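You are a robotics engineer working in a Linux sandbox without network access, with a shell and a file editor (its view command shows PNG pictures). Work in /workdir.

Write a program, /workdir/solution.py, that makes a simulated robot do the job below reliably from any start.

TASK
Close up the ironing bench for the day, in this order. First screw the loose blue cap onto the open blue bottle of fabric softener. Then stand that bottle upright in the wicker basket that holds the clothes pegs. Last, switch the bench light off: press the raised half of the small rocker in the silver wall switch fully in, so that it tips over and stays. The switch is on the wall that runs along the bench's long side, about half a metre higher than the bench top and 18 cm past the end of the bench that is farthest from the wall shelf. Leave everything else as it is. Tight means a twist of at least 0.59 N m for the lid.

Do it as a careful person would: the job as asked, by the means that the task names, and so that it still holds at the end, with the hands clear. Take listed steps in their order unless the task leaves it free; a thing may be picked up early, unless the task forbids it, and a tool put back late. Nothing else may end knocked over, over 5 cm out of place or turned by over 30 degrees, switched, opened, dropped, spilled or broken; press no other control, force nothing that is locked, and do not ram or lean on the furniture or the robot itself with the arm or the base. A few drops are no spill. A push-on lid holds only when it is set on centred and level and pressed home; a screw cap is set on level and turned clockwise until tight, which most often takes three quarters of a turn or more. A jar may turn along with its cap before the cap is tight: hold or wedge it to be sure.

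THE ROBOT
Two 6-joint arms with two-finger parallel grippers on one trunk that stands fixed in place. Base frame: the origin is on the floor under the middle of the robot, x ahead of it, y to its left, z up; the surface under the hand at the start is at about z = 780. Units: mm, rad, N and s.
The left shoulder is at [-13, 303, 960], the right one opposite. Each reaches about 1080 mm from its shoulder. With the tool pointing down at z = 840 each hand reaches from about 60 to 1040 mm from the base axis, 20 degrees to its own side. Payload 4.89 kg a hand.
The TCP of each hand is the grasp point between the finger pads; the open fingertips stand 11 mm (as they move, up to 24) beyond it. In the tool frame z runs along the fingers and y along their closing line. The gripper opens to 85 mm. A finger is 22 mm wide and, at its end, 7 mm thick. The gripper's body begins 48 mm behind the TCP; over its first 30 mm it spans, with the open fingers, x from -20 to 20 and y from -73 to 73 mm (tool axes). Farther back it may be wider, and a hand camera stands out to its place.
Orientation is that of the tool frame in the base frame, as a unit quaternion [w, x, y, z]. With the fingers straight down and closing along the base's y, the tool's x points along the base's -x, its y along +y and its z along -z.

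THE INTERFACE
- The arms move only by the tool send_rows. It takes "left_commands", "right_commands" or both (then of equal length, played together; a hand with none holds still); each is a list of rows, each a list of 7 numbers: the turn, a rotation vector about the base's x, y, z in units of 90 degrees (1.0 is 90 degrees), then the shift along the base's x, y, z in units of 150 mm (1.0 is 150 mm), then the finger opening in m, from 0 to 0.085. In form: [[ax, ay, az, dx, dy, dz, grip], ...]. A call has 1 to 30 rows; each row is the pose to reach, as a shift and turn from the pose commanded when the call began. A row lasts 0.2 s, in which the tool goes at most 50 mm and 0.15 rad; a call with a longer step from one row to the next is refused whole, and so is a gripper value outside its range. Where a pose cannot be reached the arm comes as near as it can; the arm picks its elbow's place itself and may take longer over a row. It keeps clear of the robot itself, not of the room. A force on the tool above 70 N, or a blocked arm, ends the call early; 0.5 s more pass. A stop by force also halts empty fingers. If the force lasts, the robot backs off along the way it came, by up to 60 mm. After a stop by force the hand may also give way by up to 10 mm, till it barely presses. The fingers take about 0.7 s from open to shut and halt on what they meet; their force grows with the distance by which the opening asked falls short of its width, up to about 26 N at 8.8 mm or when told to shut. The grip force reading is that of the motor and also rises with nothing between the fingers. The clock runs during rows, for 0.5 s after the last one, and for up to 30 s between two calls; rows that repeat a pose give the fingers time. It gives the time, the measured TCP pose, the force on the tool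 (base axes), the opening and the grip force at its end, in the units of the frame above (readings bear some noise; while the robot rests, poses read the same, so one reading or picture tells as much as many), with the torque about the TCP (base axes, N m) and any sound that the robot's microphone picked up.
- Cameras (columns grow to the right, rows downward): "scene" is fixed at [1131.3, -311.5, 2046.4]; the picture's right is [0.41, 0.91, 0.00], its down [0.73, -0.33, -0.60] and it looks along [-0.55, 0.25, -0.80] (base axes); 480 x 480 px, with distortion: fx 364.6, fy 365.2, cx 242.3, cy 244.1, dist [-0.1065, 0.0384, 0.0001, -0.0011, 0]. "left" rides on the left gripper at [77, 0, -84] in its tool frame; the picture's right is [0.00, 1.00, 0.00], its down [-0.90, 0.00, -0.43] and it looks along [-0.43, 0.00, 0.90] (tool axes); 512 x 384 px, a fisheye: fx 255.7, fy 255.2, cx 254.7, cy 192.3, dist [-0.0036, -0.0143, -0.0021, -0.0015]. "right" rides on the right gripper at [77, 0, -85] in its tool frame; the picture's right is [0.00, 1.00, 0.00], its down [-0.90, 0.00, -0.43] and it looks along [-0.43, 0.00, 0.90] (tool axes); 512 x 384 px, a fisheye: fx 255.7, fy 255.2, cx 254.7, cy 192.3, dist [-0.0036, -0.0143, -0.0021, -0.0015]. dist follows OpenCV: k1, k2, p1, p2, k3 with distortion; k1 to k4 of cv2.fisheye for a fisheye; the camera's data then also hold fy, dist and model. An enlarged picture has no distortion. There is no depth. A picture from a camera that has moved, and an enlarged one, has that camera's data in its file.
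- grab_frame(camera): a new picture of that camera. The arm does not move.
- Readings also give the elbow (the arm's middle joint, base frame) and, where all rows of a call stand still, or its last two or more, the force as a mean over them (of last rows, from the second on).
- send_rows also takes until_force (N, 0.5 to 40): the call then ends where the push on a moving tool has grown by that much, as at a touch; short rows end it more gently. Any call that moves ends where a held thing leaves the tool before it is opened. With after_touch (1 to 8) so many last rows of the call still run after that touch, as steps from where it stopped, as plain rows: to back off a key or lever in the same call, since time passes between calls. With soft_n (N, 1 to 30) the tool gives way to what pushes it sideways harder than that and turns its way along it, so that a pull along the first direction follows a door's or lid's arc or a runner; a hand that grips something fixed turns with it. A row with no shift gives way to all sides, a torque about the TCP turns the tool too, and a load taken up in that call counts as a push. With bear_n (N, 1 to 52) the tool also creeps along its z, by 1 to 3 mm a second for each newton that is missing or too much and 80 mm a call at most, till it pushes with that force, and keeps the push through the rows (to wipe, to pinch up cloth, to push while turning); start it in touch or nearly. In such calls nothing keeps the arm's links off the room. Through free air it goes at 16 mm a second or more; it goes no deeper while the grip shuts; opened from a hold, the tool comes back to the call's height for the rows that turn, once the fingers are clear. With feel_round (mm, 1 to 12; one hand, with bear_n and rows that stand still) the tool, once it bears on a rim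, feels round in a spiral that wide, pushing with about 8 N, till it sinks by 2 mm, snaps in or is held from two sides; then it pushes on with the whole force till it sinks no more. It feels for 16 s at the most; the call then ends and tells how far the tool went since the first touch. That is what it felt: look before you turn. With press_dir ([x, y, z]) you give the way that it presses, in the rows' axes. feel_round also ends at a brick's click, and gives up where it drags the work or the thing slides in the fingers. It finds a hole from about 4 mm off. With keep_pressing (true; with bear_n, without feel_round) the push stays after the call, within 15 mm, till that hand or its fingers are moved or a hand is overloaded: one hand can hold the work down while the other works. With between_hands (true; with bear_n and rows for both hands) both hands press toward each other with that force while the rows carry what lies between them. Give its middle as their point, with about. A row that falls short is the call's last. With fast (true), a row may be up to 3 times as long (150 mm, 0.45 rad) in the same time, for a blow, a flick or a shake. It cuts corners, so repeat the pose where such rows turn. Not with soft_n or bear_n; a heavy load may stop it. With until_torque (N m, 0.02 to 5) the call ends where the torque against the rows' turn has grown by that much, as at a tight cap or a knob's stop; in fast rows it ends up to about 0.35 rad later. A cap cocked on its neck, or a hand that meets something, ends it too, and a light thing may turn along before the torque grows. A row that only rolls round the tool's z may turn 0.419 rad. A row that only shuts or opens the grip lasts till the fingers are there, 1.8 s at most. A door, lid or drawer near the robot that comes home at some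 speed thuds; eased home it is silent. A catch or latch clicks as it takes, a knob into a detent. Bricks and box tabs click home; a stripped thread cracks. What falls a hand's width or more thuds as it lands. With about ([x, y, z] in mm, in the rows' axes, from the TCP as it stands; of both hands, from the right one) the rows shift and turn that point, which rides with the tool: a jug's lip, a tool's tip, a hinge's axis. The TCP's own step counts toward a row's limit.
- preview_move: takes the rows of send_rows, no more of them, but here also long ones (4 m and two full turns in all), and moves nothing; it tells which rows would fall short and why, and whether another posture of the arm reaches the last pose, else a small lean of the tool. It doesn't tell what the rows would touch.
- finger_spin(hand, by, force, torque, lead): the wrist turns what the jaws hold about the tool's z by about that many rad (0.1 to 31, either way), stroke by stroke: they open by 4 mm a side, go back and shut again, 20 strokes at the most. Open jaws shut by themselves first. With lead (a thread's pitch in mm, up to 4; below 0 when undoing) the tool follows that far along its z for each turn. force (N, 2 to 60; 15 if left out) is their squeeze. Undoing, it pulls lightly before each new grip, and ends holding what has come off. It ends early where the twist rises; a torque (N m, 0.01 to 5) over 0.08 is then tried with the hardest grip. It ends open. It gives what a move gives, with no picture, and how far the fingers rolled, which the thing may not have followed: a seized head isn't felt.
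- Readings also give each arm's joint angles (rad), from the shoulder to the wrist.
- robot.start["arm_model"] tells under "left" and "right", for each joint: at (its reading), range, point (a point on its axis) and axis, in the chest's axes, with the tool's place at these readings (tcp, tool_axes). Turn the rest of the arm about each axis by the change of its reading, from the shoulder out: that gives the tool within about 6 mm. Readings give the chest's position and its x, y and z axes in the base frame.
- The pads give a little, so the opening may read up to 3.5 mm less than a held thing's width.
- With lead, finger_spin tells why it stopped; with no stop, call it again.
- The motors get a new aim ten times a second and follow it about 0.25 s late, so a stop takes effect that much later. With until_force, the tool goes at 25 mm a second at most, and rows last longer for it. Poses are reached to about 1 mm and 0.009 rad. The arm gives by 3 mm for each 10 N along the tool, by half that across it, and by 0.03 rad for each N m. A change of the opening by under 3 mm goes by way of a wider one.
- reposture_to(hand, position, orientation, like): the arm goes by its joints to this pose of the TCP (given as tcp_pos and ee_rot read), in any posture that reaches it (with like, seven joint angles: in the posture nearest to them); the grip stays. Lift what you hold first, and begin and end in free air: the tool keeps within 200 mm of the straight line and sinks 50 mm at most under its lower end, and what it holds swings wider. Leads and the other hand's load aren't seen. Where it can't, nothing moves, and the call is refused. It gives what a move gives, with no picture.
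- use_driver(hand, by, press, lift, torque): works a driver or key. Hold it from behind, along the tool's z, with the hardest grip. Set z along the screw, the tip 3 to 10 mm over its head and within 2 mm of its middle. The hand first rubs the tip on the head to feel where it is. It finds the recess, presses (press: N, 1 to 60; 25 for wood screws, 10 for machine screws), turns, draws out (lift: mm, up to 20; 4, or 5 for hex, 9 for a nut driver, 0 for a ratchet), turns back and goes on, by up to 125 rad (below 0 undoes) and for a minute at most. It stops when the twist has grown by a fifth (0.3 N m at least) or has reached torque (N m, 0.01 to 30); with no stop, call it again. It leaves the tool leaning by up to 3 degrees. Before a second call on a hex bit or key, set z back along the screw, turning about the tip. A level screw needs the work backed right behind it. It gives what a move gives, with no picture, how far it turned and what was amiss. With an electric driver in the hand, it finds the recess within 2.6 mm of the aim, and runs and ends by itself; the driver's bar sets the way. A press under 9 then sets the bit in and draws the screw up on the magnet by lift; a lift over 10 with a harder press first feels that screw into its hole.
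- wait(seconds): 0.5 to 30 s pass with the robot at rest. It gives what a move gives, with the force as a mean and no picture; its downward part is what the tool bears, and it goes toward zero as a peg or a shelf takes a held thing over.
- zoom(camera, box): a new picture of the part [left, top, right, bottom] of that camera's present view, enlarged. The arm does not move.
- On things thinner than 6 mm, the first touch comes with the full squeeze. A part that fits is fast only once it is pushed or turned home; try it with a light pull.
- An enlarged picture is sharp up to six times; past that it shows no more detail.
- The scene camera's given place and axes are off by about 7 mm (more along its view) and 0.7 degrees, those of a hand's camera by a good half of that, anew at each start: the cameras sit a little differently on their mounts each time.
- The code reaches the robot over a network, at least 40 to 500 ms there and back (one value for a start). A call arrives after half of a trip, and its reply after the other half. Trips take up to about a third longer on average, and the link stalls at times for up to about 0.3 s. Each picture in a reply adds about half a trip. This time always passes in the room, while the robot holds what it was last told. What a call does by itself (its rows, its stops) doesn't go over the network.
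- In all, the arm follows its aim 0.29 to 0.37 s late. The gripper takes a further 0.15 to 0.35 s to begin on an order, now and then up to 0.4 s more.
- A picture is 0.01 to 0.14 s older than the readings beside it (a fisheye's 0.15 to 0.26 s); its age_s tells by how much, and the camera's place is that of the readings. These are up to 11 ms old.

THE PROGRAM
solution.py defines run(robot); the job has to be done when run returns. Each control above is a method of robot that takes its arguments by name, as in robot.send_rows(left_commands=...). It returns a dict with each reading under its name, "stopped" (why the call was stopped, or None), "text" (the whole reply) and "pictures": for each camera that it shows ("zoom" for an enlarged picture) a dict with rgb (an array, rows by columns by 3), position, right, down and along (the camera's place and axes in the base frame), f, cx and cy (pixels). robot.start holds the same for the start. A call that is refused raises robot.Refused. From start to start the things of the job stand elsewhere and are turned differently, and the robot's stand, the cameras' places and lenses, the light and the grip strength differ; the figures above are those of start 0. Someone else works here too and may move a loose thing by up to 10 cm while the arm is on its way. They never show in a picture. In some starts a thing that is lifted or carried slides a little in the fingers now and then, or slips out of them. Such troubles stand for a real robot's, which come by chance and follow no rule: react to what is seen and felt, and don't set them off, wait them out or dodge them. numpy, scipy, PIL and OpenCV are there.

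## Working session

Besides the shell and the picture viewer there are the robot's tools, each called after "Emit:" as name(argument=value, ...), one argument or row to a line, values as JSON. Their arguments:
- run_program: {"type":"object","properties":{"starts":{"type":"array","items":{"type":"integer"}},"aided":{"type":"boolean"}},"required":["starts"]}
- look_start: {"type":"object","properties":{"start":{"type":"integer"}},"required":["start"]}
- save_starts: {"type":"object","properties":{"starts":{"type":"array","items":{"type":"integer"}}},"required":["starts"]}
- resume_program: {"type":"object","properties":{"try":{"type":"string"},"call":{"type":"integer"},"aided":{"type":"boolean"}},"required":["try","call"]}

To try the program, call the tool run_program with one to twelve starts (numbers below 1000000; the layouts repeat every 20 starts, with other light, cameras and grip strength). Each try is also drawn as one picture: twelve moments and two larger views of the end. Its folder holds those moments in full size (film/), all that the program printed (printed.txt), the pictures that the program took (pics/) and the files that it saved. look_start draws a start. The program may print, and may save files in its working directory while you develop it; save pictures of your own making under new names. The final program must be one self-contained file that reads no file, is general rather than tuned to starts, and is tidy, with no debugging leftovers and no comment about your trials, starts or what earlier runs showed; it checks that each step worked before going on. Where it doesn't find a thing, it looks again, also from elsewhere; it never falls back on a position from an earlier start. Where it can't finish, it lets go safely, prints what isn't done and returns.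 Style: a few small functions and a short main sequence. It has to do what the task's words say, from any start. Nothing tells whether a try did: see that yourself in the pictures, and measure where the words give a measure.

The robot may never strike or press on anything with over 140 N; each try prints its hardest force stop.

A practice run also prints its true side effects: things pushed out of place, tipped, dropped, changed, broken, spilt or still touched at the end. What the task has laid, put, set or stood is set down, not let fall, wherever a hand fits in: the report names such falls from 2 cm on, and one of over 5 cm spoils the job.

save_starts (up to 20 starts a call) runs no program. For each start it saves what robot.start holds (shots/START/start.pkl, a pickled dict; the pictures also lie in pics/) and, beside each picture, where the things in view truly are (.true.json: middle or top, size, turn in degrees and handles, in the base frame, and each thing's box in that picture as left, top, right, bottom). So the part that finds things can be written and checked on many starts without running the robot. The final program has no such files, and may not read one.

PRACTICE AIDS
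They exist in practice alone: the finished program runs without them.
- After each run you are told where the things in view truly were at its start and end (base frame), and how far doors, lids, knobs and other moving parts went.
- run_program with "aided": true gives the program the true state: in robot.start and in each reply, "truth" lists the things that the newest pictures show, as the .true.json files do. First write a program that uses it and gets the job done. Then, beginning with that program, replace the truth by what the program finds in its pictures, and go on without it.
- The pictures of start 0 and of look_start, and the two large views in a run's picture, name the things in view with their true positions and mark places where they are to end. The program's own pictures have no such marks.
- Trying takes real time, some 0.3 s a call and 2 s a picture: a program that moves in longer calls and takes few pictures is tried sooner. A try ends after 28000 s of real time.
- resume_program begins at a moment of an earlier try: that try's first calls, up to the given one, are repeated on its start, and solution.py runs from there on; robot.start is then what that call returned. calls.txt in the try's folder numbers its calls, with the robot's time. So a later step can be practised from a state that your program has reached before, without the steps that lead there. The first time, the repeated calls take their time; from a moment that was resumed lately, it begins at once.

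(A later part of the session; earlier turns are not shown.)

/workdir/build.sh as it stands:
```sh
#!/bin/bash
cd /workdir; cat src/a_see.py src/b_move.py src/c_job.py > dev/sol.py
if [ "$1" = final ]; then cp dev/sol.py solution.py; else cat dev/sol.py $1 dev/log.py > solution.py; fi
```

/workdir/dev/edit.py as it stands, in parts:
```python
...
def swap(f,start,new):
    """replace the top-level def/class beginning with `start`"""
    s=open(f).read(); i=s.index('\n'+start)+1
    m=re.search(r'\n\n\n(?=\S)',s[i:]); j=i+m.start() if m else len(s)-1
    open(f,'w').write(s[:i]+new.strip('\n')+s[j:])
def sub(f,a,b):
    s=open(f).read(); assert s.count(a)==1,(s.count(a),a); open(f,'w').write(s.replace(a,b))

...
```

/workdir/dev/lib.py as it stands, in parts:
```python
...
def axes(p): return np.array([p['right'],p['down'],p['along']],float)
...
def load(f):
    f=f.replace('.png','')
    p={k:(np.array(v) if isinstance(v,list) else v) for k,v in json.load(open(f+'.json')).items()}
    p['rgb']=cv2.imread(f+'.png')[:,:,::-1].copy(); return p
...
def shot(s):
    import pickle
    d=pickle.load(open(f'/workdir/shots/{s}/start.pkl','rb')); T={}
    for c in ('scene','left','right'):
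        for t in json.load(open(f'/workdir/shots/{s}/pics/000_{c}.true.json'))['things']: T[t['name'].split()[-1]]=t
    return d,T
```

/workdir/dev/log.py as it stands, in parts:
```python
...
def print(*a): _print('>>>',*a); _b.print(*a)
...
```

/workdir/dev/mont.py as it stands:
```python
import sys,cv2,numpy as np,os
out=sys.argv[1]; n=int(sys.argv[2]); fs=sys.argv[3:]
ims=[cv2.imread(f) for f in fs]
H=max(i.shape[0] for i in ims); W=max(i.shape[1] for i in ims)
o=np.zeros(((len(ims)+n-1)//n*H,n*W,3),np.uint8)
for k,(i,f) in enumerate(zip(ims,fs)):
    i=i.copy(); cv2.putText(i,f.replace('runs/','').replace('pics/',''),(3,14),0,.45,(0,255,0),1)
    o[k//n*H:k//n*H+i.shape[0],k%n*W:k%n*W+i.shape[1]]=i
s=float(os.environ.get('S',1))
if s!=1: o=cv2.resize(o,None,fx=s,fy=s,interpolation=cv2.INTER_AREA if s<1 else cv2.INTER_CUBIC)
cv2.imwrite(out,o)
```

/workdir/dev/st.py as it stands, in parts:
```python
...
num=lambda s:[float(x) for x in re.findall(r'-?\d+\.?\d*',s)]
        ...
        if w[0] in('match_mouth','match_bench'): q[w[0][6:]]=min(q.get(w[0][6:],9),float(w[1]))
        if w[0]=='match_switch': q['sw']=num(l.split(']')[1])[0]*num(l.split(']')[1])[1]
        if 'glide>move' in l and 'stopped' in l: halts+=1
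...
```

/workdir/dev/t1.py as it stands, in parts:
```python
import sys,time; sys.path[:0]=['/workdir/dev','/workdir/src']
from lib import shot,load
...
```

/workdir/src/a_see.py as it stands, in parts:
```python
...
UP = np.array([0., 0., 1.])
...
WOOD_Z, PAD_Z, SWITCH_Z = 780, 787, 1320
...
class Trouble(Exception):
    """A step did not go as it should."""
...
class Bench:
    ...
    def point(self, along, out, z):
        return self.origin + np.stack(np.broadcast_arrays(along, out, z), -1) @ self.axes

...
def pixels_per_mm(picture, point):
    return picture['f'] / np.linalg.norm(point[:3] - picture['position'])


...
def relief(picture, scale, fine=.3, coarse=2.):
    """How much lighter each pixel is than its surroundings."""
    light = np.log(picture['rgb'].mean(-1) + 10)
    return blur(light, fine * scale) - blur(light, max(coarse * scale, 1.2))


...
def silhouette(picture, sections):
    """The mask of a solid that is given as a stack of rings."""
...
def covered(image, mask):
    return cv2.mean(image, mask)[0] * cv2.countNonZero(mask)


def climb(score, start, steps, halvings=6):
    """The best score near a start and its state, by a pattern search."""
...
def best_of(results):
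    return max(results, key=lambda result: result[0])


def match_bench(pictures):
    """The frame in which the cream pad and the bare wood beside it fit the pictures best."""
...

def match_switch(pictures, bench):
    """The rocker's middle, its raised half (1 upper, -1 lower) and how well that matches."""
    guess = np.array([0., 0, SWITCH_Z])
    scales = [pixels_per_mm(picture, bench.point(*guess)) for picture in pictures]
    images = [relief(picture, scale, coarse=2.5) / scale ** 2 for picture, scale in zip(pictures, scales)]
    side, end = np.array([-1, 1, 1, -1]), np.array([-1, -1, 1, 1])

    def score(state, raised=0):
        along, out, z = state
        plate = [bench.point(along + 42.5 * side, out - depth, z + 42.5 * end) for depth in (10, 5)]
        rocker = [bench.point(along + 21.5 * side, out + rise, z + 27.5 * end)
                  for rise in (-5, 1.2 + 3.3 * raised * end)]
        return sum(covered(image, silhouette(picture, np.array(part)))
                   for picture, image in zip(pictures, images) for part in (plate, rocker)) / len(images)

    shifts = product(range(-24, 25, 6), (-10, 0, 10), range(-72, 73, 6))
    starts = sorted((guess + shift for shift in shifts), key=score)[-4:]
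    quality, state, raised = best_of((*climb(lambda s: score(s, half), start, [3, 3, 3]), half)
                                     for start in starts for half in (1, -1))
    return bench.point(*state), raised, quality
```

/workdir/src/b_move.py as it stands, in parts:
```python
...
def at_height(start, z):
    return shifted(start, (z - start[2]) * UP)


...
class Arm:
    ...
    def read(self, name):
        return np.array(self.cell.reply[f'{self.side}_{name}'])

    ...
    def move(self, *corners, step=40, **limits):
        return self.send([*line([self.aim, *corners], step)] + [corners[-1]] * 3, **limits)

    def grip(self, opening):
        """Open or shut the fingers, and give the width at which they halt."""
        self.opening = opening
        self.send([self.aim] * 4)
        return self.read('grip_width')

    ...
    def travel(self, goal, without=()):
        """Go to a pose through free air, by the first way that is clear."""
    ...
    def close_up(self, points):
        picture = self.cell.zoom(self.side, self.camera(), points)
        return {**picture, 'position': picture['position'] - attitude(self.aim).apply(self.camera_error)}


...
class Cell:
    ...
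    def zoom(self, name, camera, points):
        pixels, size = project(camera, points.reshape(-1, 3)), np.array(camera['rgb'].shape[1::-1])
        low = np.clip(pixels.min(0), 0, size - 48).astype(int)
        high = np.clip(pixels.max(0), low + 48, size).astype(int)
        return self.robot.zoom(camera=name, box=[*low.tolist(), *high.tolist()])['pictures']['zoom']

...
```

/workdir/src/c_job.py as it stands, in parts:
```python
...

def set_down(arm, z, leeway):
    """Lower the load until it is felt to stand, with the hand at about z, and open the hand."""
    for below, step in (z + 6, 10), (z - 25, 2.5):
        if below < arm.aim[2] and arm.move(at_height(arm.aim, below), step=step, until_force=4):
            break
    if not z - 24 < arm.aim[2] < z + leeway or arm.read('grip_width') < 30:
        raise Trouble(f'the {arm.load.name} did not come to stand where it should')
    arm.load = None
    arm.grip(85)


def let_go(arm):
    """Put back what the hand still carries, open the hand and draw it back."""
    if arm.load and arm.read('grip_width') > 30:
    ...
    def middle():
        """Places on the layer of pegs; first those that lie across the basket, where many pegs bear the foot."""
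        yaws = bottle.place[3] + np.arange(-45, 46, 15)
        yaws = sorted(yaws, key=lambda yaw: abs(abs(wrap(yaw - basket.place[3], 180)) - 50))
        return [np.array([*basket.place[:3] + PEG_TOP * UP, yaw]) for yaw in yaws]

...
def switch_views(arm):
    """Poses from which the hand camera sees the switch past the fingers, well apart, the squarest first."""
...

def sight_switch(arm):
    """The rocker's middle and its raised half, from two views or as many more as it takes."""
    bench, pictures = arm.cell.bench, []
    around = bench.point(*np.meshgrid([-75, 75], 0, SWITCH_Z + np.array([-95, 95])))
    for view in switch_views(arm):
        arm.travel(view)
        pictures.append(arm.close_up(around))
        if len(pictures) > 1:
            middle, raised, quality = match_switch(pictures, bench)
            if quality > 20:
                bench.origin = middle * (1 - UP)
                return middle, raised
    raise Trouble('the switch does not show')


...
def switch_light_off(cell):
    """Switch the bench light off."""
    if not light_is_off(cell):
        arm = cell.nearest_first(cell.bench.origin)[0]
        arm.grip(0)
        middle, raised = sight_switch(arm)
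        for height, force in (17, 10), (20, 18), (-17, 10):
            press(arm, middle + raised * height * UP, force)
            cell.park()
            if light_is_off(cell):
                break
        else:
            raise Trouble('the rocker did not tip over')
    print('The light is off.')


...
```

View /workdir/v/a.png

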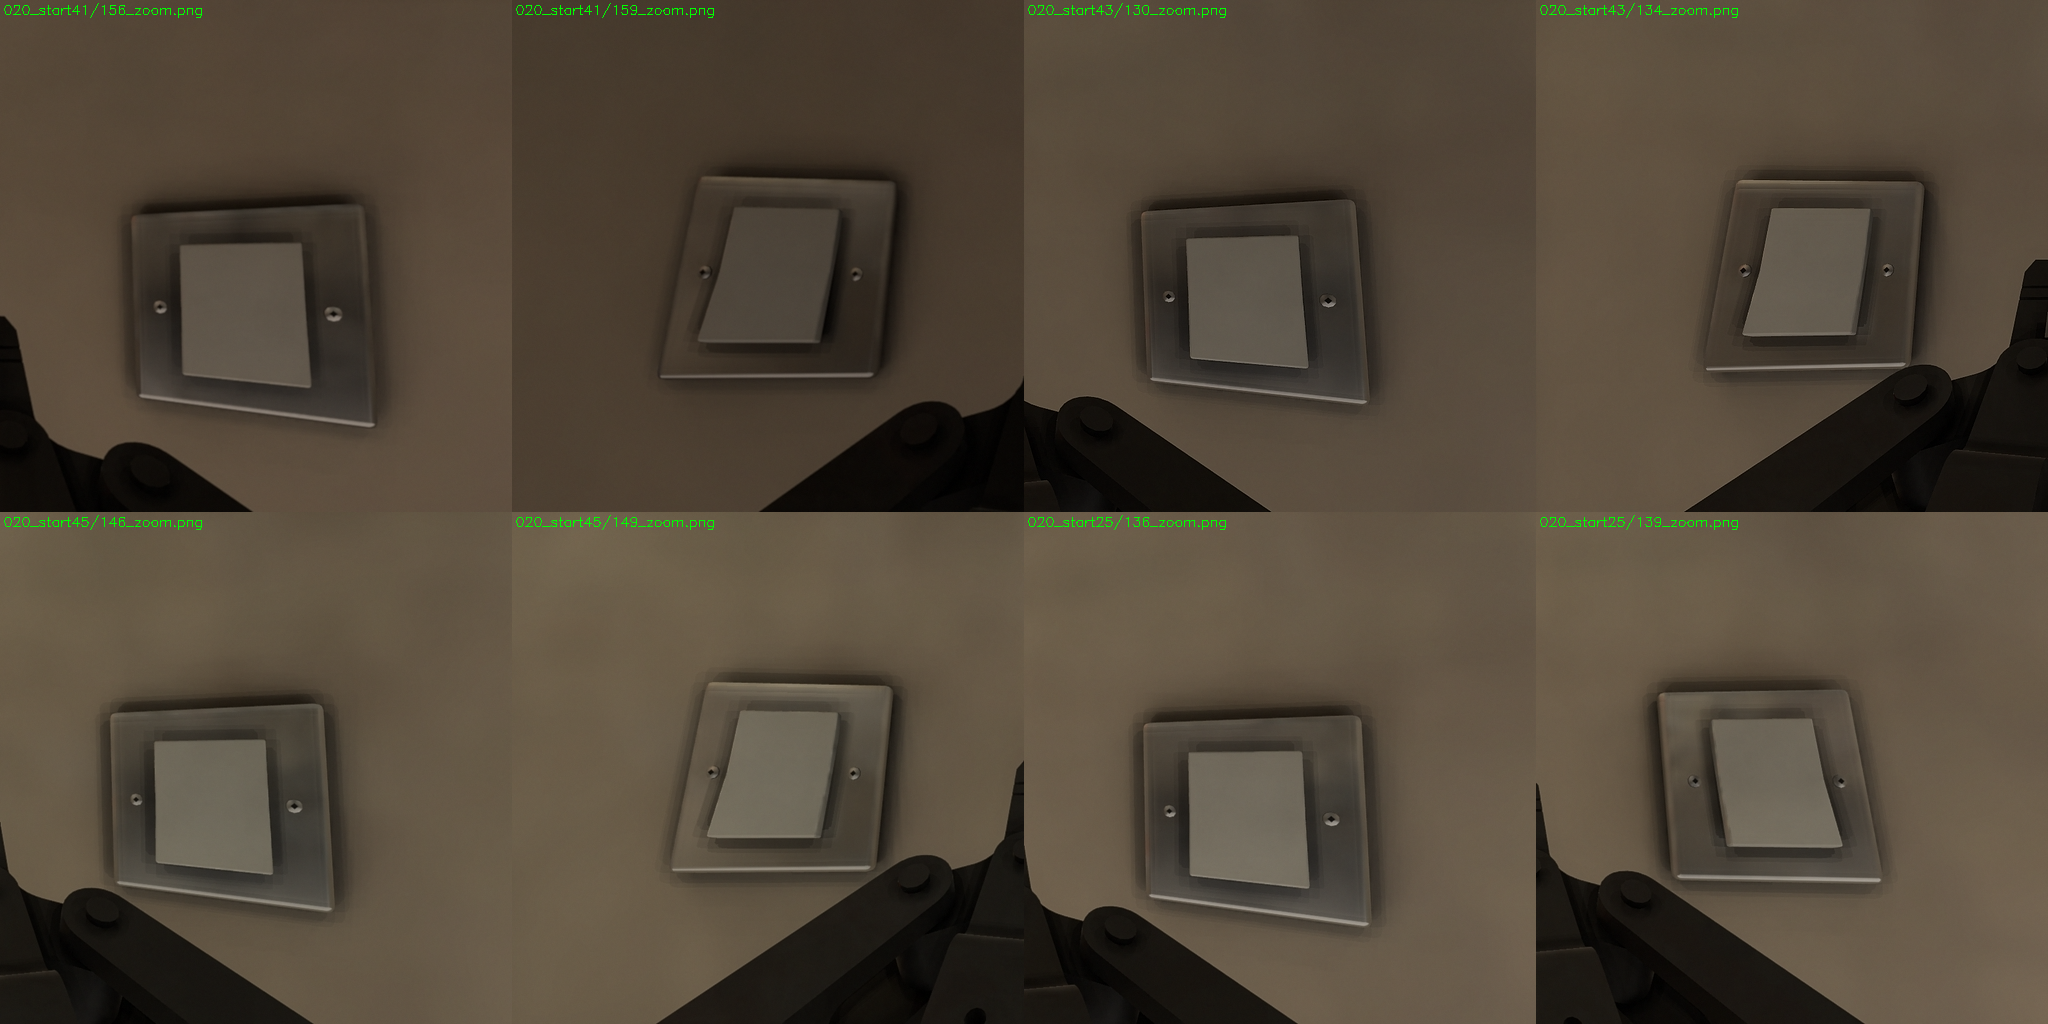

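```bash
cd /workdir; cat > /tmp/ed.py <<'E'
import sys; sys.path.insert(0,'/workdir/dev')
from edit import *
A,B,C='src/a_see.py','src/b_move.py','src/c_job.py'
swap(A,'def match_switch','''
def match_switch(picture, bench, raised):
    """How well a switch with this half raised (1 upper, -1 lower) matches, and its rocker's middle."""
    guess = np.array([0., 0, SWITCH_Z])
    scale = pixels_per_mm(picture, bench.point(*guess))
    image = relief(picture, scale, coarse=2.5) / scale ** 2
    side, end = np.array([-1, 1, 1, -1]), np.array([-1, -1, 1, 1])

    def score(state):
        along, out, z = state
        plate = [bench.point(along + 42.5 * side, out - depth, z + 42.5 * end) for depth in (10, 5)]
        rocker = [bench.point(along + 21.5 * side, out + np.where(end > 0, rise, -5), z + 27.5 * raised * part)
                  for part, rise in ((-1, -2), (0, -2), (1, 4.7))]
        return sum(covered(image, silhouette(picture, np.array(solid))) for solid in (plate, rocker))

    shifts = product(range(-36, 37, 4), [0], range(-72, 73, 4))
    starts = sorted((guess + shift for shift in shifts), key=score)[-4:]
    quality, state = best_of(climb(score, start, [3, 3, 3]) for start in starts)
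    return quality, bench.point(*state)
''')
E
python3 /tmp/ed.py; cat > dev/t8.py <<'E'
import sys,time,glob,json; sys.path[:0]=['/workdir/dev','/workdir/src']
from lib import shot,load
from a_see import *
from multiprocessing import Pool
np.set_printoptions(precision=0,suppress=True,linewidth=200)
def f(d):
    s=int(d.split('start')[1]); T=shot(s%20)[1]['rocker']; c=np.array(T['centre'])
    P=[load(x) for x in sorted(glob.glob(d+'/pics/*zoom.png'))[-2:]]
    b=match_bench([load(d+f'/pics/000_{k}') for k in('scene','left','right')])[1]
    t=time.time(); R={h:[match_switch(p,b,h) for p in P] for h in(1,-1)}
    M=0;v=0
    for p,(q,m) in zip(P,R[1]):
        u=m-p['position'];u/=np.linalg.norm(u);W=np.eye(3)-.9*np.outer(u,u);M=M+W;v=v+W@m
    return ' '.join(map(str,[d[5:],np.array([r[0] for r in R[1]]),np.array([a[0]-b_[0] for a,b_ in zip(R[1],R[-1])]),*[b.axes@(r[1]-c) for r in R[1]],b.axes@(np.linalg.solve(M,v)-c),'%.1f'%(time.time()-t)]))
D=[d[:-8] for d in sorted(glob.glob('runs/01[78]*/log.txt')+glob.glob('runs/02*/log.txt')) if 'match_switch' in open(d).read()]
for l in Pool(4).map(f,D): print(l)
E
python3 dev/t8.py
```

```text
017_start24 [299. 237.] [22.  8.] [-1. -9. -0.] [-5. -9. -2.] [ -3. -11.  -1.] 4.4
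017_start25 [392. 275.] [ 3. 62.] [-1. -2.  1.] [-4. -2.  1.] [-1. -1.  1.] 3.3
017_start26 [318. 324.] [26. 35.] [ -1. -11.  -4.] [-7. -3. -9.] [-4. -2. -6.] 4.4
017_start27 [299. 146.] [9. 3.] [ 1.  1. -0.] [-1.  3. -3.] [ 2.  3. -1.] 3.9
017_start28 [298. 233.] [26. 17.] [ 3. -2.  5.] [ 3. -4.  3.] [ 3. -2.  4.] 4.4
017_start29 [303. 330.] [29. 36.] [-5.  4. -2.] [3. 3. 0.] [-1.  1. -1.] 4.6
017_start30 [355. 242.] [9. 2.] [ 5. -0.  4.] [ 6. -2.  1.] [ 5. -3.  2.] 4.4
017_start31 [335. 182.] [ 33. -61.] [-6.  2. -1.] [ 1. -2.  1.] [-4.  3.  0.] 4.9
017_start32 [290. 214.] [ 8. -7.] [-5. -3. -0.] [-5. -2.  1.] [-4. -2.  1.] 4.1
017_start33 [288. 231.] [26.  7.] [-1. -3. -2.] [-1. -2. -1.] [-1. -3. -1.] 4.5
017_start35 [306. 241.] [26. 10.] [ 2. -4.  1.] [-0. -5.  2.] [ 1. -6.  1.] 4.5
018_start18 [325. 251.] [26. 10.] [-4. -2. -4.] [-5.  1. -4.] [-4.  1. -4.] 3.9
018_start32 [289. 216.] [ 6. -8.] [-5. -1. -0.] [-5. -2.  1.] [-4. -1.  0.] 4.3
018_start34 [304. 250.] [27.  9.] [ 3. -2.  4.] [ 2. -5.  6.] [ 3. -5.  5.] 5.1
018_start36 [339. 267.] [32. 23.] [-2.  0.  1.] [-2.  0.  1.] [-2.  1.  1.] 3.2
018_start37 [320. 260.] [30. 16.] [ 4. -9.  2.] [  1. -10.   1.] [  3. -12.   2.] 4.8
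020_start25 [323. 266.] [28. 19.] [-1. -1.  0.] [-1. -1.  1.] [-1. -1.  0.] 4.7
020_start32 [289. 211.] [  8. -10.] [-4. -2. -0.] [-4. -1.  1.] [-4. -1.  0.] 4.3
020_start38 [293. 263.] [26. 23.] [-0. -1. -0.] [-2. -2. -0.] [-1. -1. -0.] 4.7
020_start39 [286. 216.] [  4. -10.] [-2. -0.  4.] [-1. -2.  4.] [-2. -2.  4.] 4.6
020_start40 [315. 240.] [25. 15.] [0. 8. 2.] [6. 6. 3.] [ 2. 10.  2.] 3.3
020_start41 [275. 203.] [13. 12.] [-11.   8.   2.] [2. 6. 3.] [-7. 14.  3.] 4.7
020_start42 [309. 255.] [26. 11.] [ 3. -7.  3.] [-1. -8.  2.] [ 2. -5.  2.] 4.9
020_start43 [327. 266.] [30. 16.] [ 0.  6. -2.] [5. 6. 1.] [ 2.  8. -0.] 3.7
020_start44 [301. 242.] [26. 11.] [-2.  3. -3.] [ 1.  5. -4.] [-1.  6. -3.] 2.9
020_start45 [325. 248.] [25.  8.] [-3.  4. -4.] [ 1.  5. -1.] [-2.  7. -2.] 2.1
020_start46 [325. 339.] [30. 31.] [-3.  2. -4.] [ 3.  2. -1.] [ 0. -1. -3.] 2.2
020_start47 [281. 135.] [13. 14.] [ 1.  1. -3.] [-1.  1. -3.] [ 1.  2. -3.] 2.2
```

```bash
cd /workdir; cat > /tmp/ed.py <<'E'
import sys; sys.path.insert(0,'/workdir/dev')
from edit import *
A,B,C='src/a_see.py','src/b_move.py','src/c_job.py'
swap(A,'def match_switch','''
def match_switch(picture, bench):
    """How well the switch matches the picture, its raised half (1 upper, -1 lower) and its rocker's middle."""
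    guess = np.array([0., 0, SWITCH_Z])
    scale = pixels_per_mm(picture, bench.point(*guess))
    image = relief(picture, scale, coarse=2.5) / scale ** 2
    side, end = np.array([-1, 1, 1, -1]), np.array([-1, -1, 1, 1])

    def score(state, raised=1):
        along, out, z = state
        plate = [bench.point(along + 42.5 * side, out - depth, z + 42.5 * end) for depth in (10, 5)]
        rocker = [bench.point(along + 21.5 * side, out + np.where(end > 0, rise, -5), z + 27.5 * raised * part)
                  for part, rise in ((-1, -2), (0, -2), (1, 4.7))]
        return sum(covered(image, silhouette(picture, np.array(solid))) for solid in (plate, rocker))

    shifts = product(range(-40, 41, 4), [0], range(-72, 73, 4))
    starts = sorted((guess + shift for shift in shifts), key=score)[-4:]
    quality, state, raised = best_of((*climb(partial(score, raised=half), start, [3, 3, 3]), half)
                                     for start in starts for half in (1, -1))
    return quality, raised, bench.point(*state)
''')
swap(C,'def sight_switch','''
def sight_switch(arm):
    """The rocker's middle and its raised half, from the first view that shows them."""
    bench = arm.cell.bench
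    around = bench.point(*np.meshgrid([-85, 85], 0, SWITCH_Z + np.array([-95, 95])))
    for view in switch_views(arm):
        arm.travel(view)
        quality, raised, middle = match_switch(arm.close_up(around), bench)
        if quality > 120:
            bench.origin = middle * (1 - UP)
            return middle, raised
    raise Trouble('the switch does not show')
''')
sub(C,"(17, 10), (20, 18), (-17, 10):","(19, 10), (23, 18), (-19, 10):")
swap(C,'def set_down','''
def set_down(arm, z, leeway):
    """Lower the load until two touches agree that it stands, with the hand at about z, and open the hand."""
    arm.move(at_height(arm.aim, min(arm.aim[2] - 1, z + 6)), until_force=4)
    for _ in range(4):
        before = arm.aim[2]
        if not arm.move(at_height(arm.aim, z - 25), step=2.5, until_force=4) or arm.aim[2] > before - 3:
            break
    if not z - 24 < arm.aim[2] < z + leeway or arm.read('grip_width') < 30:
        raise Trouble(f'the {arm.load.name} did not come to stand where it should')
    arm.load = None
    arm.grip(85)
''')
sub('dev/st.py',"q['sw']=num(l.split(']')[1])[0]*num(l.split(']')[1])[1]","q['sw']=float(w[1])*float(w[2])")
E
python3 /tmp/ed.py; ./build.sh
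```

```text
(no output)
```

Emit:
run_program(
  starts=[48,49,50,51,52,53,54,55,56,57,58,59],
  aided=true,
)

```text
start 48: the program ran to its end; ended at 189 s after 98 calls; force stops 0; side effects: none; picture: runs/021_start48/film.png
truly, at the start (base frame, mm): fabric softener middle [748.0, -400.0, 918.0], turned 112.0 degrees; wicker basket middle [1040.0, -274.0, 832.0], turned 51.0 degrees; bench light switch rocker middle [668.0, 342.0, 1343.0], turned to 7.0 degrees (shut -7.0, open 7.0)
truly, at the end (base frame, mm): fabric softener middle [1035.0, -277.0, 936.0], turned 97.0 degrees; wicker basket middle [1040.0, -274.0, 832.0], turned 51.0 degrees; bench light switch rocker middle [668.0, 342.0, 1343.0], turned to -7.0 degrees (shut -7.0, open 7.0)
truly, parts that move: bench light switch rocker turns from -7 (shut) to 7 (open) degrees: 7 at the start, -7 to 7 on the way, -7 at the end
The cap is tight: 0.83 N m.
The bottle stands in the basket.
The light is off.

start 49: the program ran to its end; ended at 288 s after 206 calls; force stops 0; side effects: none; picture: runs/021_start49/film.png
truly, at the start (base frame, mm): fabric softener middle [713.0, -341.0, 918.0], turned 6.0 degrees; wicker basket middle [919.0, -102.0, 832.0], turned 145.0 degrees; bench light switch rocker middle [668.0, 342.0, 1343.0], turned to 7.0 degrees (shut -7.0, open 7.0)
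truly, at the end (base frame, mm): fabric softener middle [713.0, -341.0, 918.0], turned 6.0 degrees; wicker basket middle [919.0, -102.0, 832.0], turned 145.0 degrees; bench light switch rocker middle [668.0, 342.0, 1343.0], turned to 7.0 degrees (shut -7.0, open 7.0)
truly, parts that move: bench light switch rocker turns from -7 (shut) to 7 (open) degrees: 7 at the start, 7 to 7 on the way, 7 at the end
Trouble: the bottle cannot be held where it stands.
Trouble: the bottle cannot be held where it stands.
Trouble: the bottle cannot be held where it stands.
Trouble: the bottle cannot be held where it stands.
Trouble: the bottle cannot be held where it stands.
Trouble: the bottle cannot be held where it stands.
Not done: screw cap on
Not done: stand in basket
Not done: switch light off

start 50: the program ran to its end; ended at 253 s after 143 calls; force stops 0; side effects: none; picture: runs/021_start50/film.png
truly, at the start (base frame, mm): fabric softener middle [919.0, 189.0, 918.0], turned -95.0 degrees; wicker basket middle [839.0, 415.0, 832.0], turned -165.0 degrees; bench light switch rocker middle [180.0, 665.0, 1343.0], turned to 7.0 degrees (shut -7.0, open 7.0)
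truly, at the end (base frame, mm): fabric softener middle [835.0, 410.0, 936.0], turned -118.0 degrees; wicker basket middle [839.0, 415.0, 832.0], turned -165.0 degrees; bench light switch rocker middle [180.0, 665.0, 1343.0], turned to -7.0 degrees (shut -7.0, open 7.0)
truly, parts that move: bench light switch rocker turns from -7 (shut) to 7 (open) degrees: 7 at the start, -7 to 7 on the way, -7 at the end
The cap is tight: 0.84 N m.
The bottle stands in the basket.
The light is off.

start 51: the program ran to its end; ended at 219 s after 126 calls; force stops 0; side effects: none; picture: runs/021_start51/film.png
truly, at the start (base frame, mm): fabric softener middle [812.0, -415.0, 918.0], turned -42.0 degrees; wicker basket middle [1025.0, -234.0, 832.0], turned 96.0 degrees; bench light switch rocker middle [668.0, 342.0, 1343.0], turned to 7.0 degrees (shut -7.0, open 7.0)
truly, at the end (base frame, mm): fabric softener middle [1022.0, -235.0, 936.0], turned -46.0 degrees; wicker basket middle [1025.0, -234.0, 832.0], turned 96.0 degrees; bench light switch rocker middle [668.0, 342.0, 1343.0], turned to -7.0 degrees (shut -7.0, open 7.0)
truly, parts that move: bench light switch rocker turns from -7 (shut) to 7 (open) degrees: 7 at the start, -7 to 7 on the way, -7 at the end
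The cap is tight: 0.90 N m.
The bottle stands in the basket.
The light is off.

start 52: the program ran to its end; ended at 270 s after 153 calls; force stops 0; side effects: none; picture: runs/021_start52/film.png
truly, at the start (base frame, mm): fabric softener middle [926.0, 197.0, 918.0], turned -46.0 degrees; wicker basket middle [804.0, 459.0, 832.0], turned 180.0 degrees; bench light switch rocker middle [180.0, 665.0, 1343.0], turned to 7.0 degrees (shut -7.0, open 7.0)
truly, at the end (base frame, mm): fabric softener middle [804.0, 458.0, 936.0], turned 55.0 degrees; wicker basket middle [804.0, 459.0, 832.0], turned 180.0 degrees; bench light switch rocker middle [180.0, 665.0, 1343.0], turned to -7.0 degrees (shut -7.0, open 7.0)
truly, parts that move: bench light switch rocker turns from -7 (shut) to 7 (open) degrees: 7 at the start, -7 to 7 on the way, -7 at the end
Trouble: there is no way to move the bottle.
The cap is tight: 0.82 N m.
The bottle stands in the basket.
The light is off.

start 53: the program ran to its end; ended at 175 s after 101 calls; force stops 0; side effects: none; picture: runs/021_start53/film.png
truly, at the start (base frame, mm): fabric softener middle [680.0, -260.0, 918.0], turned 143.0 degrees; wicker basket middle [999.0, -274.0, 832.0], turned -135.0 degrees; bench light switch rocker middle [633.0, 378.0, 1343.0], turned to 7.0 degrees (shut -7.0, open 7.0)
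truly, at the end (base frame, mm): fabric softener middle [993.0, -268.0, 936.0], turned 156.0 degrees; wicker basket middle [999.0, -274.0, 832.0], turned -135.0 degrees; bench light switch rocker middle [633.0, 378.0, 1343.0], turned to -7.0 degrees (shut -7.0, open 7.0)
truly, parts that move: bench light switch rocker turns from -7 (shut) to 7 (open) degrees: 7 at the start, -7 to 7 on the way, -7 at the end
The cap is tight: 0.82 N m.
The bottle stands in the basket.
The light is off.

start 54: the program ran to its end; ended at 186 s after 102 calls; force stops 0; side effects: none; picture: runs/021_start54/film.png
truly, at the start (base frame, mm): fabric softener middle [662.0, -334.0, 918.0], turned 5.0 degrees; wicker basket middle [833.0, -202.0, 832.0], turned -29.0 degrees; bench light switch rocker middle [633.0, 378.0, 1343.0], turned to 7.0 degrees (shut -7.0, open 7.0)
truly, at the end (base frame, mm): fabric softener middle [829.0, -202.0, 936.0], turned 19.0 degrees; wicker basket middle [833.0, -202.0, 832.0], turned -29.0 degrees; bench light switch rocker middle [633.0, 378.0, 1343.0], turned to -7.0 degrees (shut -7.0, open 7.0)
truly, parts that move: bench light switch rocker turns from -7 (shut) to 7 (open) degrees: 7 at the start, -7 to 7 on the way, -7 at the end
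The cap is tight: 0.86 N m.
The bottle stands in the basket.
The light is off.

start 55: the program ran to its end; ended at 200 s after 119 calls; force stops 0; side effects: none; picture: runs/021_start55/film.png
truly, at the start (base frame, mm): fabric softener middle [838.0, -483.0, 918.0], turned -125.0 degrees; wicker basket middle [900.0, -199.0, 832.0], turned -128.0 degrees; bench light switch rocker middle [633.0, 378.0, 1343.0], turned to 7.0 degrees (shut -7.0, open 7.0)
truly, at the end (base frame, mm): fabric softener middle [893.0, -196.0, 936.0], turned -91.0 degrees; wicker basket middle [900.0, -199.0, 832.0], turned -128.0 degrees; bench light switch rocker middle [633.0, 378.0, 1343.0], turned to -7.0 degrees (shut -7.0, open 7.0)
truly, parts that move: bench light switch rocker turns from -7 (shut) to 7 (open) degrees: 7 at the start, -7 to 7 on the way, -7 at the end
The cap is tight: 0.84 N m.
The bottle stands in the basket.
The light is off.

start 56: the program ran to its end; ended at 226 s after 128 calls; force stops 0; side effects: none; picture: runs/021_start56/film.png
truly, at the start (base frame, mm): fabric softener middle [701.0, -258.0, 918.0], turned -135.0 degrees; wicker basket middle [943.0, -189.0, 832.0], turned -21.0 degrees; bench light switch rocker middle [633.0, 378.0, 1343.0], turned to 7.0 degrees (shut -7.0, open 7.0)
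truly, at the end (base frame, mm): fabric softener middle [944.0, -188.0, 936.0], turned -157.0 degrees; wicker basket middle [943.0, -189.0, 832.0], turned -21.0 degrees; bench light switch rocker middle [633.0, 378.0, 1343.0], turned to -7.0 degrees (shut -7.0, open 7.0)
truly, parts that move: bench light switch rocker turns from -7 (shut) to 7 (open) degrees: 7 at the start, -7 to 7 on the way, -7 at the end
The cap is tight: 0.84 N m.
The bottle stands in the basket.
The light is off.

start 57: the program ran to its end; ended at 167 s after 104 calls; force stops 0; side effects: none; picture: runs/021_start57/film.png
truly, at the start (base frame, mm): fabric softener middle [714.0, -313.0, 918.0], turned 137.0 degrees; wicker basket middle [859.0, -127.0, 832.0], turned -98.0 degrees; bench light switch rocker middle [668.0, 342.0, 1343.0], turned to 7.0 degrees (shut -7.0, open 7.0)
truly, at the end (base frame, mm): fabric softener middle [859.0, -128.0, 936.0], turned 136.0 degrees; wicker basket middle [859.0, -127.0, 832.0], turned -98.0 degrees; bench light switch rocker middle [668.0, 342.0, 1343.0], turned to -7.0 degrees (shut -7.0, open 7.0)
truly, parts that move: bench light switch rocker turns from -7 (shut) to 7 (open) degrees: 7 at the start, -7 to 7 on the way, -7 at the end
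The cap is tight: 0.83 N m.
The bottle stands in the basket.
The light is off.

start 58: the program ran to its end; ended at 208 s after 115 calls; force stops 0; side effects: none; picture: runs/021_start58/film.png
truly, at the start (base frame, mm): fabric softener middle [781.0, -398.0, 918.0], turned 17.0 degrees; wicker basket middle [953.0, -200.0, 832.0], turned -78.0 degrees; bench light switch rocker middle [633.0, 378.0, 1343.0], turned to 7.0 degrees (shut -7.0, open 7.0)
truly, at the end (base frame, mm): fabric softener middle [948.0, -200.0, 936.0], turned -36.0 degrees; wicker basket middle [953.0, -200.0, 832.0], turned -78.0 degrees; bench light switch rocker middle [633.0, 378.0, 1343.0], turned to -7.0 degrees (shut -7.0, open 7.0)
truly, parts that move: bench light switch rocker turns from -7 (shut) to 7 (open) degrees: 7 at the start, -7 to 7 on the way, -7 at the end
The cap is tight: 0.87 N m.
The bottle stands in the basket.
The light is off.

start 59: the program ran to its end; ended at 278 s after 138 calls; force stops 0; side effects: none; picture: runs/021_start59/film.png
truly, at the start (base frame, mm): fabric softener middle [915.0, 189.0, 918.0], turned -39.0 degrees; wicker basket middle [695.0, 385.0, 832.0], turned 80.0 degrees; bench light switch rocker middle [180.0, 665.0, 1343.0], turned to 7.0 degrees (shut -7.0, open 7.0)
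truly, at the end (base frame, mm): fabric softener middle [686.0, 388.0, 936.0], turned 33.0 degrees; wicker basket middle [695.0, 385.0, 832.0], turned 80.0 degrees; bench light switch rocker middle [180.0, 665.0, 1343.0], turned to -7.0 degrees (shut -7.0, open 7.0)
truly, parts that move: bench light switch rocker turns from -7 (shut) to 7 (open) degrees: 7 at the start, -7 to 7 on the way, -7 at the end
The cap is tight: 0.82 N m.
The bottle stands in the basket.
The light is off.
```

```bash
cd /workdir; python3 dev/st.py 021
```

```text
021_start48 tilt 1 slides [-5] halts 0 feel 2 turn 261 finds 4 bask .53 bench .29 hand .83 mouth .55 near .60 scene .73 sw 276 click
021_start49 tilt 0 slides [] halts 0 feel 0 turn None finds 18 bench .28 hand .88 mouth .86 near .69 scene .45 T T T T T T
021_start50 tilt 1 slides [] halts 0 feel 2 turn 261 finds 4 bask .66 bench .25 hand .67 mouth .86 near .71 scene .63 sw 310 click
021_start51 tilt 1 slides [] halts 0 feel 2 turn 262 finds 4 bask .55 bench .24 hand .72 mouth .52 near .68 scene .68 sw 323 click
021_start52 tilt 1 slides [] halts 0 feel 0 turn 258 finds 10 bask .68 bench .21 hand .72 mouth .60 near .00 scene .00 sw 316 T click
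021_start53 tilt 3 slides [] halts 0 feel 0 turn 259 finds 4 bask .69 bench .26 hand .77 mouth .52 near .63 scene .53 sw 327 click
021_start54 tilt 1 slides [-6, 4, 4, 4] halts 0 feel 2 turn 263 finds 4 bask .79 bench .28 hand .63 mouth .54 near .80 scene .76 sw 287 click
021_start55 tilt 1 slides [4, 4, 4] halts 0 feel 2 turn 262 finds 4 bask .61 bench .29 hand .71 mouth .47 near .67 scene .54 sw 307 click
021_start56 tilt 1 slides [] halts 0 feel 2 turn 264 finds 4 bask .75 bench .23 hand .75 mouth .50 near .75 scene .64 sw 299 click
021_start57 tilt 1 slides [] halts 0 feel 2 turn 260 finds 4 bask .72 bench .27 hand .59 mouth .61 near .76 scene .74 sw 292 click
021_start58 tilt 1 slides [] halts 0 feel 0 turn 258 finds 4 bask .49 bench .29 hand .70 mouth .53 near .69 scene .59 sw 304 click
021_start59 tilt 1 slides [8, 9, 8] halts 1 feel 2 turn 260 finds 4 bask .44 bench .31 hand .68 mouth .71 near .70 scene .62 sw 351 click
```

```bash
cd /workdir; head -34 runs/021_start49/log.txt | cut -c1-150; echo;  sed '/Trouble/q' runs/021_start52/log.txt | cut -c1-150; grep -B3 -A6 "match_shape 0.00" runs/021_start52/log.txt | tail -32 | cut -c1-150
```

```text
       match_bench 0.28 <<run_path>.Bench object at 0x7f1a43b92810> 1.7s
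1 find>frame grab_frame {'camera': 'scene'}
      TRUE fabric softener [713.0, -341.0, 918.0] 6.0 0
      TRUE wicker basket [919.0, -102.0, 832.0] 145.0 0
2 find>zoom zoom {'camera': 'scene', 'box': [172, 297, 245, 386]}
       match_shape 0.76 [ 688.5 -326.3  787.     4.6] 0.1s
3 find>frame grab_frame {'camera': 'scene'}
4 find>zoom zoom {'camera': 'scene', 'box': [245, 292, 370, 419]}
       match_shape 0.45 [898.9 -82.5 787.  -35. ] 0.1s
5 find>frame grab_frame {'camera': 'scene'}
6 find>zoom zoom {'camera': 'scene', 'box': [136, 382, 187, 437]}
       match_shape 0.80 [ 729.4 -574.6  780.     0. ] 0.0s
8 6.5 ready_bottle>travel>move r [683.8, -403.3, 1122.0] F [-0.7, 0.6, 0.7] T [0.01, 0.02, -0.03] w 85.7 0.0 q6 83
      TRUE lid [756.0, -587.0, 798.0] 45.0 0
9 ready_bottle>sight_neck>close_up>zoom zoom {'camera': 'right', 'box': [175, 3, 332, 153]}
       match_shape 0.82 [ 712.3 -341.5  787.   185.6] 0.1s
       match_mouth 0.90941924 [ 712.2 -340.9  787.   185.6] 0.0s
11 13.0 ready_bottle>travel>move r [718.7, -263.8, 1121.2] F [-0.4, 0.1, 0.3] T [0.0, 0.0, 0.07] w 85.7 0.0 q6 -83
12 ready_bottle>sight_neck>close_up>zoom zoom {'camera': 'right', 'box': [176, 3, 333, 154]}
       match_shape 0.90 [ 715.2 -341.4  787.     6.4] 0.1s
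       match_mouth 0.9290681 [ 715.1 -342.2  787.     6.4] 0.0s
14 17.4 fetch_cap>look_from_near>travel>move r [762.0, -502.1, 899.4] F [-0.9, -0.2, -0.2] T [-0.01, -0.01, 0.02] w 85.7 0.1 q6 -83
15 fetch_cap>look_from_near>close_up>zoom zoom {'camera': 'right', 'box': [156, 0, 350, 169]}
       match_shape 0.69 [ 757.2 -586.8  780.     0. ] 0.0s
17 19.1 fetch_cap>look_from_near>travel>move r [788.9, -514.5, 898.1] F [0.6, 0.8, -0.2] T [0.0, 0.0, 0.01] w 85.7 0.1 q6 -84
18 fetch_cap>look_from_near>close_up>zoom zoom {'camera': 'right', 'box': [154, 0, 350, 170]}
       match_shape 0.98 [ 756.7 -586.8  780.     0. ] 0.0s
20 21.0 fetch_cap>pick_up>take>travel>move r [757.1, -585.7, 883.5] F [0.6, -0.3, -0.9] T [0.01, 0.0, 0.02] w 85.7 0.1 q6 -90
21 25.3 fetch_cap>pick_up>take>move r [757.9, -586.7, 810.2] F [-0.6, -0.6, 1.3] T [0.01, -0.02, 0.01] w 85.7 0.1 q6 -90
22 27.6 fetch_cap>pick_up>take>grip r [758.0, -586.7, 810.2] F [-0.5, -0.6, -0.6] T [-0.02, 0.0, 0.01] w 48.9 34.0 q6 -90
      TRUE lid [757.0, -587.0, 798.0] 44.0 0
23 fetch_cap>pick_up>load_depth>close_up>zoom zoom {'camera': 'right', 'box': [129, 153, 379, 367]}
       match_shape 0.88 [ 758.  -586.7  781.7    0. ] 0.0s
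24 29.9 fetch_cap>move r [757.6, -586.6, 869.5] F [-1.0, 0.4, -0.2] T [0.05, 0.04, 0.0] w 48.9 34.1 q6 -90

       match_bench 0.21 <<run_path>.Bench object at 0x7fee021224b0> 1.6s
1 find>frame grab_frame {'camera': 'scene'}
      TRUE fabric softener [926.0, 197.0, 918.0] -46.0 0
      TRUE wicker basket [804.0, 459.0, 832.0] 180.0 0
2 find>zoom zoom {'camera': 'scene', 'box': [122, 331, 208, 424]}
       match_shape 0.47 [897.1 155.5 787.  119.4] 0.1s
3 find>frame grab_frame {'camera': 'scene'}
4 find>zoom zoom {'camera': 'scene', 'box': [203, 313, 337, 449]}
       match_shape 0.67 [789.5 458.6 787.    0. ] 0.1s
5 find>frame grab_frame {'camera': 'scene'}
6 find>zoom zoom {'camera': 'scene', 'box': [316, 265, 364, 313]}
       match_shape 0.00 [243.1 520.9 787.    0. ] 0.0s
7 find>frame grab_frame {'camera': 'right'}
8 find>zoom zoom {'camera': 'right', 'box': [425, 274, 473, 322]}
       match_shape 0.68 [1101.8  440.8  787.     0. ] 0.0s
>>> Trouble: there is no way to move the bottle.
       match_shape 0.67 [789.5 458.6 787.    0. ] 0.1s
5 find>frame grab_frame {'camera': 'scene'}
6 find>zoom zoom {'camera': 'scene', 'box': [316, 265, 364, 313]}
       match_shape 0.00 [243.1 520.9 787.    0. ] 0.0s
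7 find>frame grab_frame {'camera': 'right'}
8 find>zoom zoom {'camera': 'right', 'box': [425, 274, 473, 322]}
       match_shape 0.68 [1101.8  440.8  787.     0. ] 0.0s
>>> Trouble: there is no way to move the bottle.
10 15.0 clear_hands>park>travel>move r [512.6, -281.0, 1190.2] F [-0.4, 0.5, -0.5] T [0.01, -0.01, 0.02] w 85.2 0.1 q6 1
12 16.8 clear_hands>park>travel>move l [262.1, 395.1, 1386.6] F [0.5, 0.4, 0.1] T [-0.01, 0.0, 0.01] w 85.3 0.1 q6 -34
--
       match_shape 0.67 [789.5 458.6 787.    0. ] 0.1s
17 find>frame grab_frame {'camera': 'scene'}
18 find>zoom zoom {'camera': 'scene', 'box': [316, 265, 364, 313]}
       match_shape 0.00 [243.1 520.9 787.    0. ] 0.0s
19 find>frame grab_frame {'camera': 'right'}
20 find>zoom zoom {'camera': 'right', 'box': [464, 83, 512, 132]}
       match_shape 0.00 [353.1 620.9 787.    0. ] 0.0s
21 find>frame grab_frame {'camera': 'left'}
22 find>zoom zoom {'camera': 'left', 'box': [147, 265, 195, 313]}
       match_shape 0.88 [908.7  65.2 780.    0. ] 0.0s
24 27.9 ready_bottle>carry>look_from_near>travel>move l [874.1, 160.3, 1116.0] F [0.3, -0.3, 0.3] T [0.0, 0.0, 0.01] w 85.3 0.1 q6 0
      TRUE lid [900.0, 70.0, 798.0] 90.0 0
25 ready_bottle>carry>look_from_near>close_up>zoom zoom {'camera': 'left', 'box': [126, 24, 371, 258]}
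```

```bash
cd /workdir; cd runs/021_start52/pics; ls *.png | head -30 | tr '\n' ' '; python3 /workdir/dev/mont.py /workdir/v/a.png 3 001_scene.png 002_zoom.png 007_right.png 008_zoom.png 000_left.png $(ls 02*_left.png | head -1)
```

```text
000_left.png 000_right.png 000_scene.png 001_scene.png 002_zoom.png 003_scene.png 004_zoom.png 005_scene.png 006_zoom.png 007_right.png 008_zoom.png 014_scene.png 015_zoom.png 016_scene.png 017_zoom.png 018_scene.png 019_zoom.png 020_right.png 021_zoom.png 022_left.png 023_zoom.png 027_zoom.png 031_zoom.png 038_zoom.png 039_zoom.png 042_zoom.png 044_zoom.png 048_zoom.png 058_zoom.png 062_zoom.png 
```

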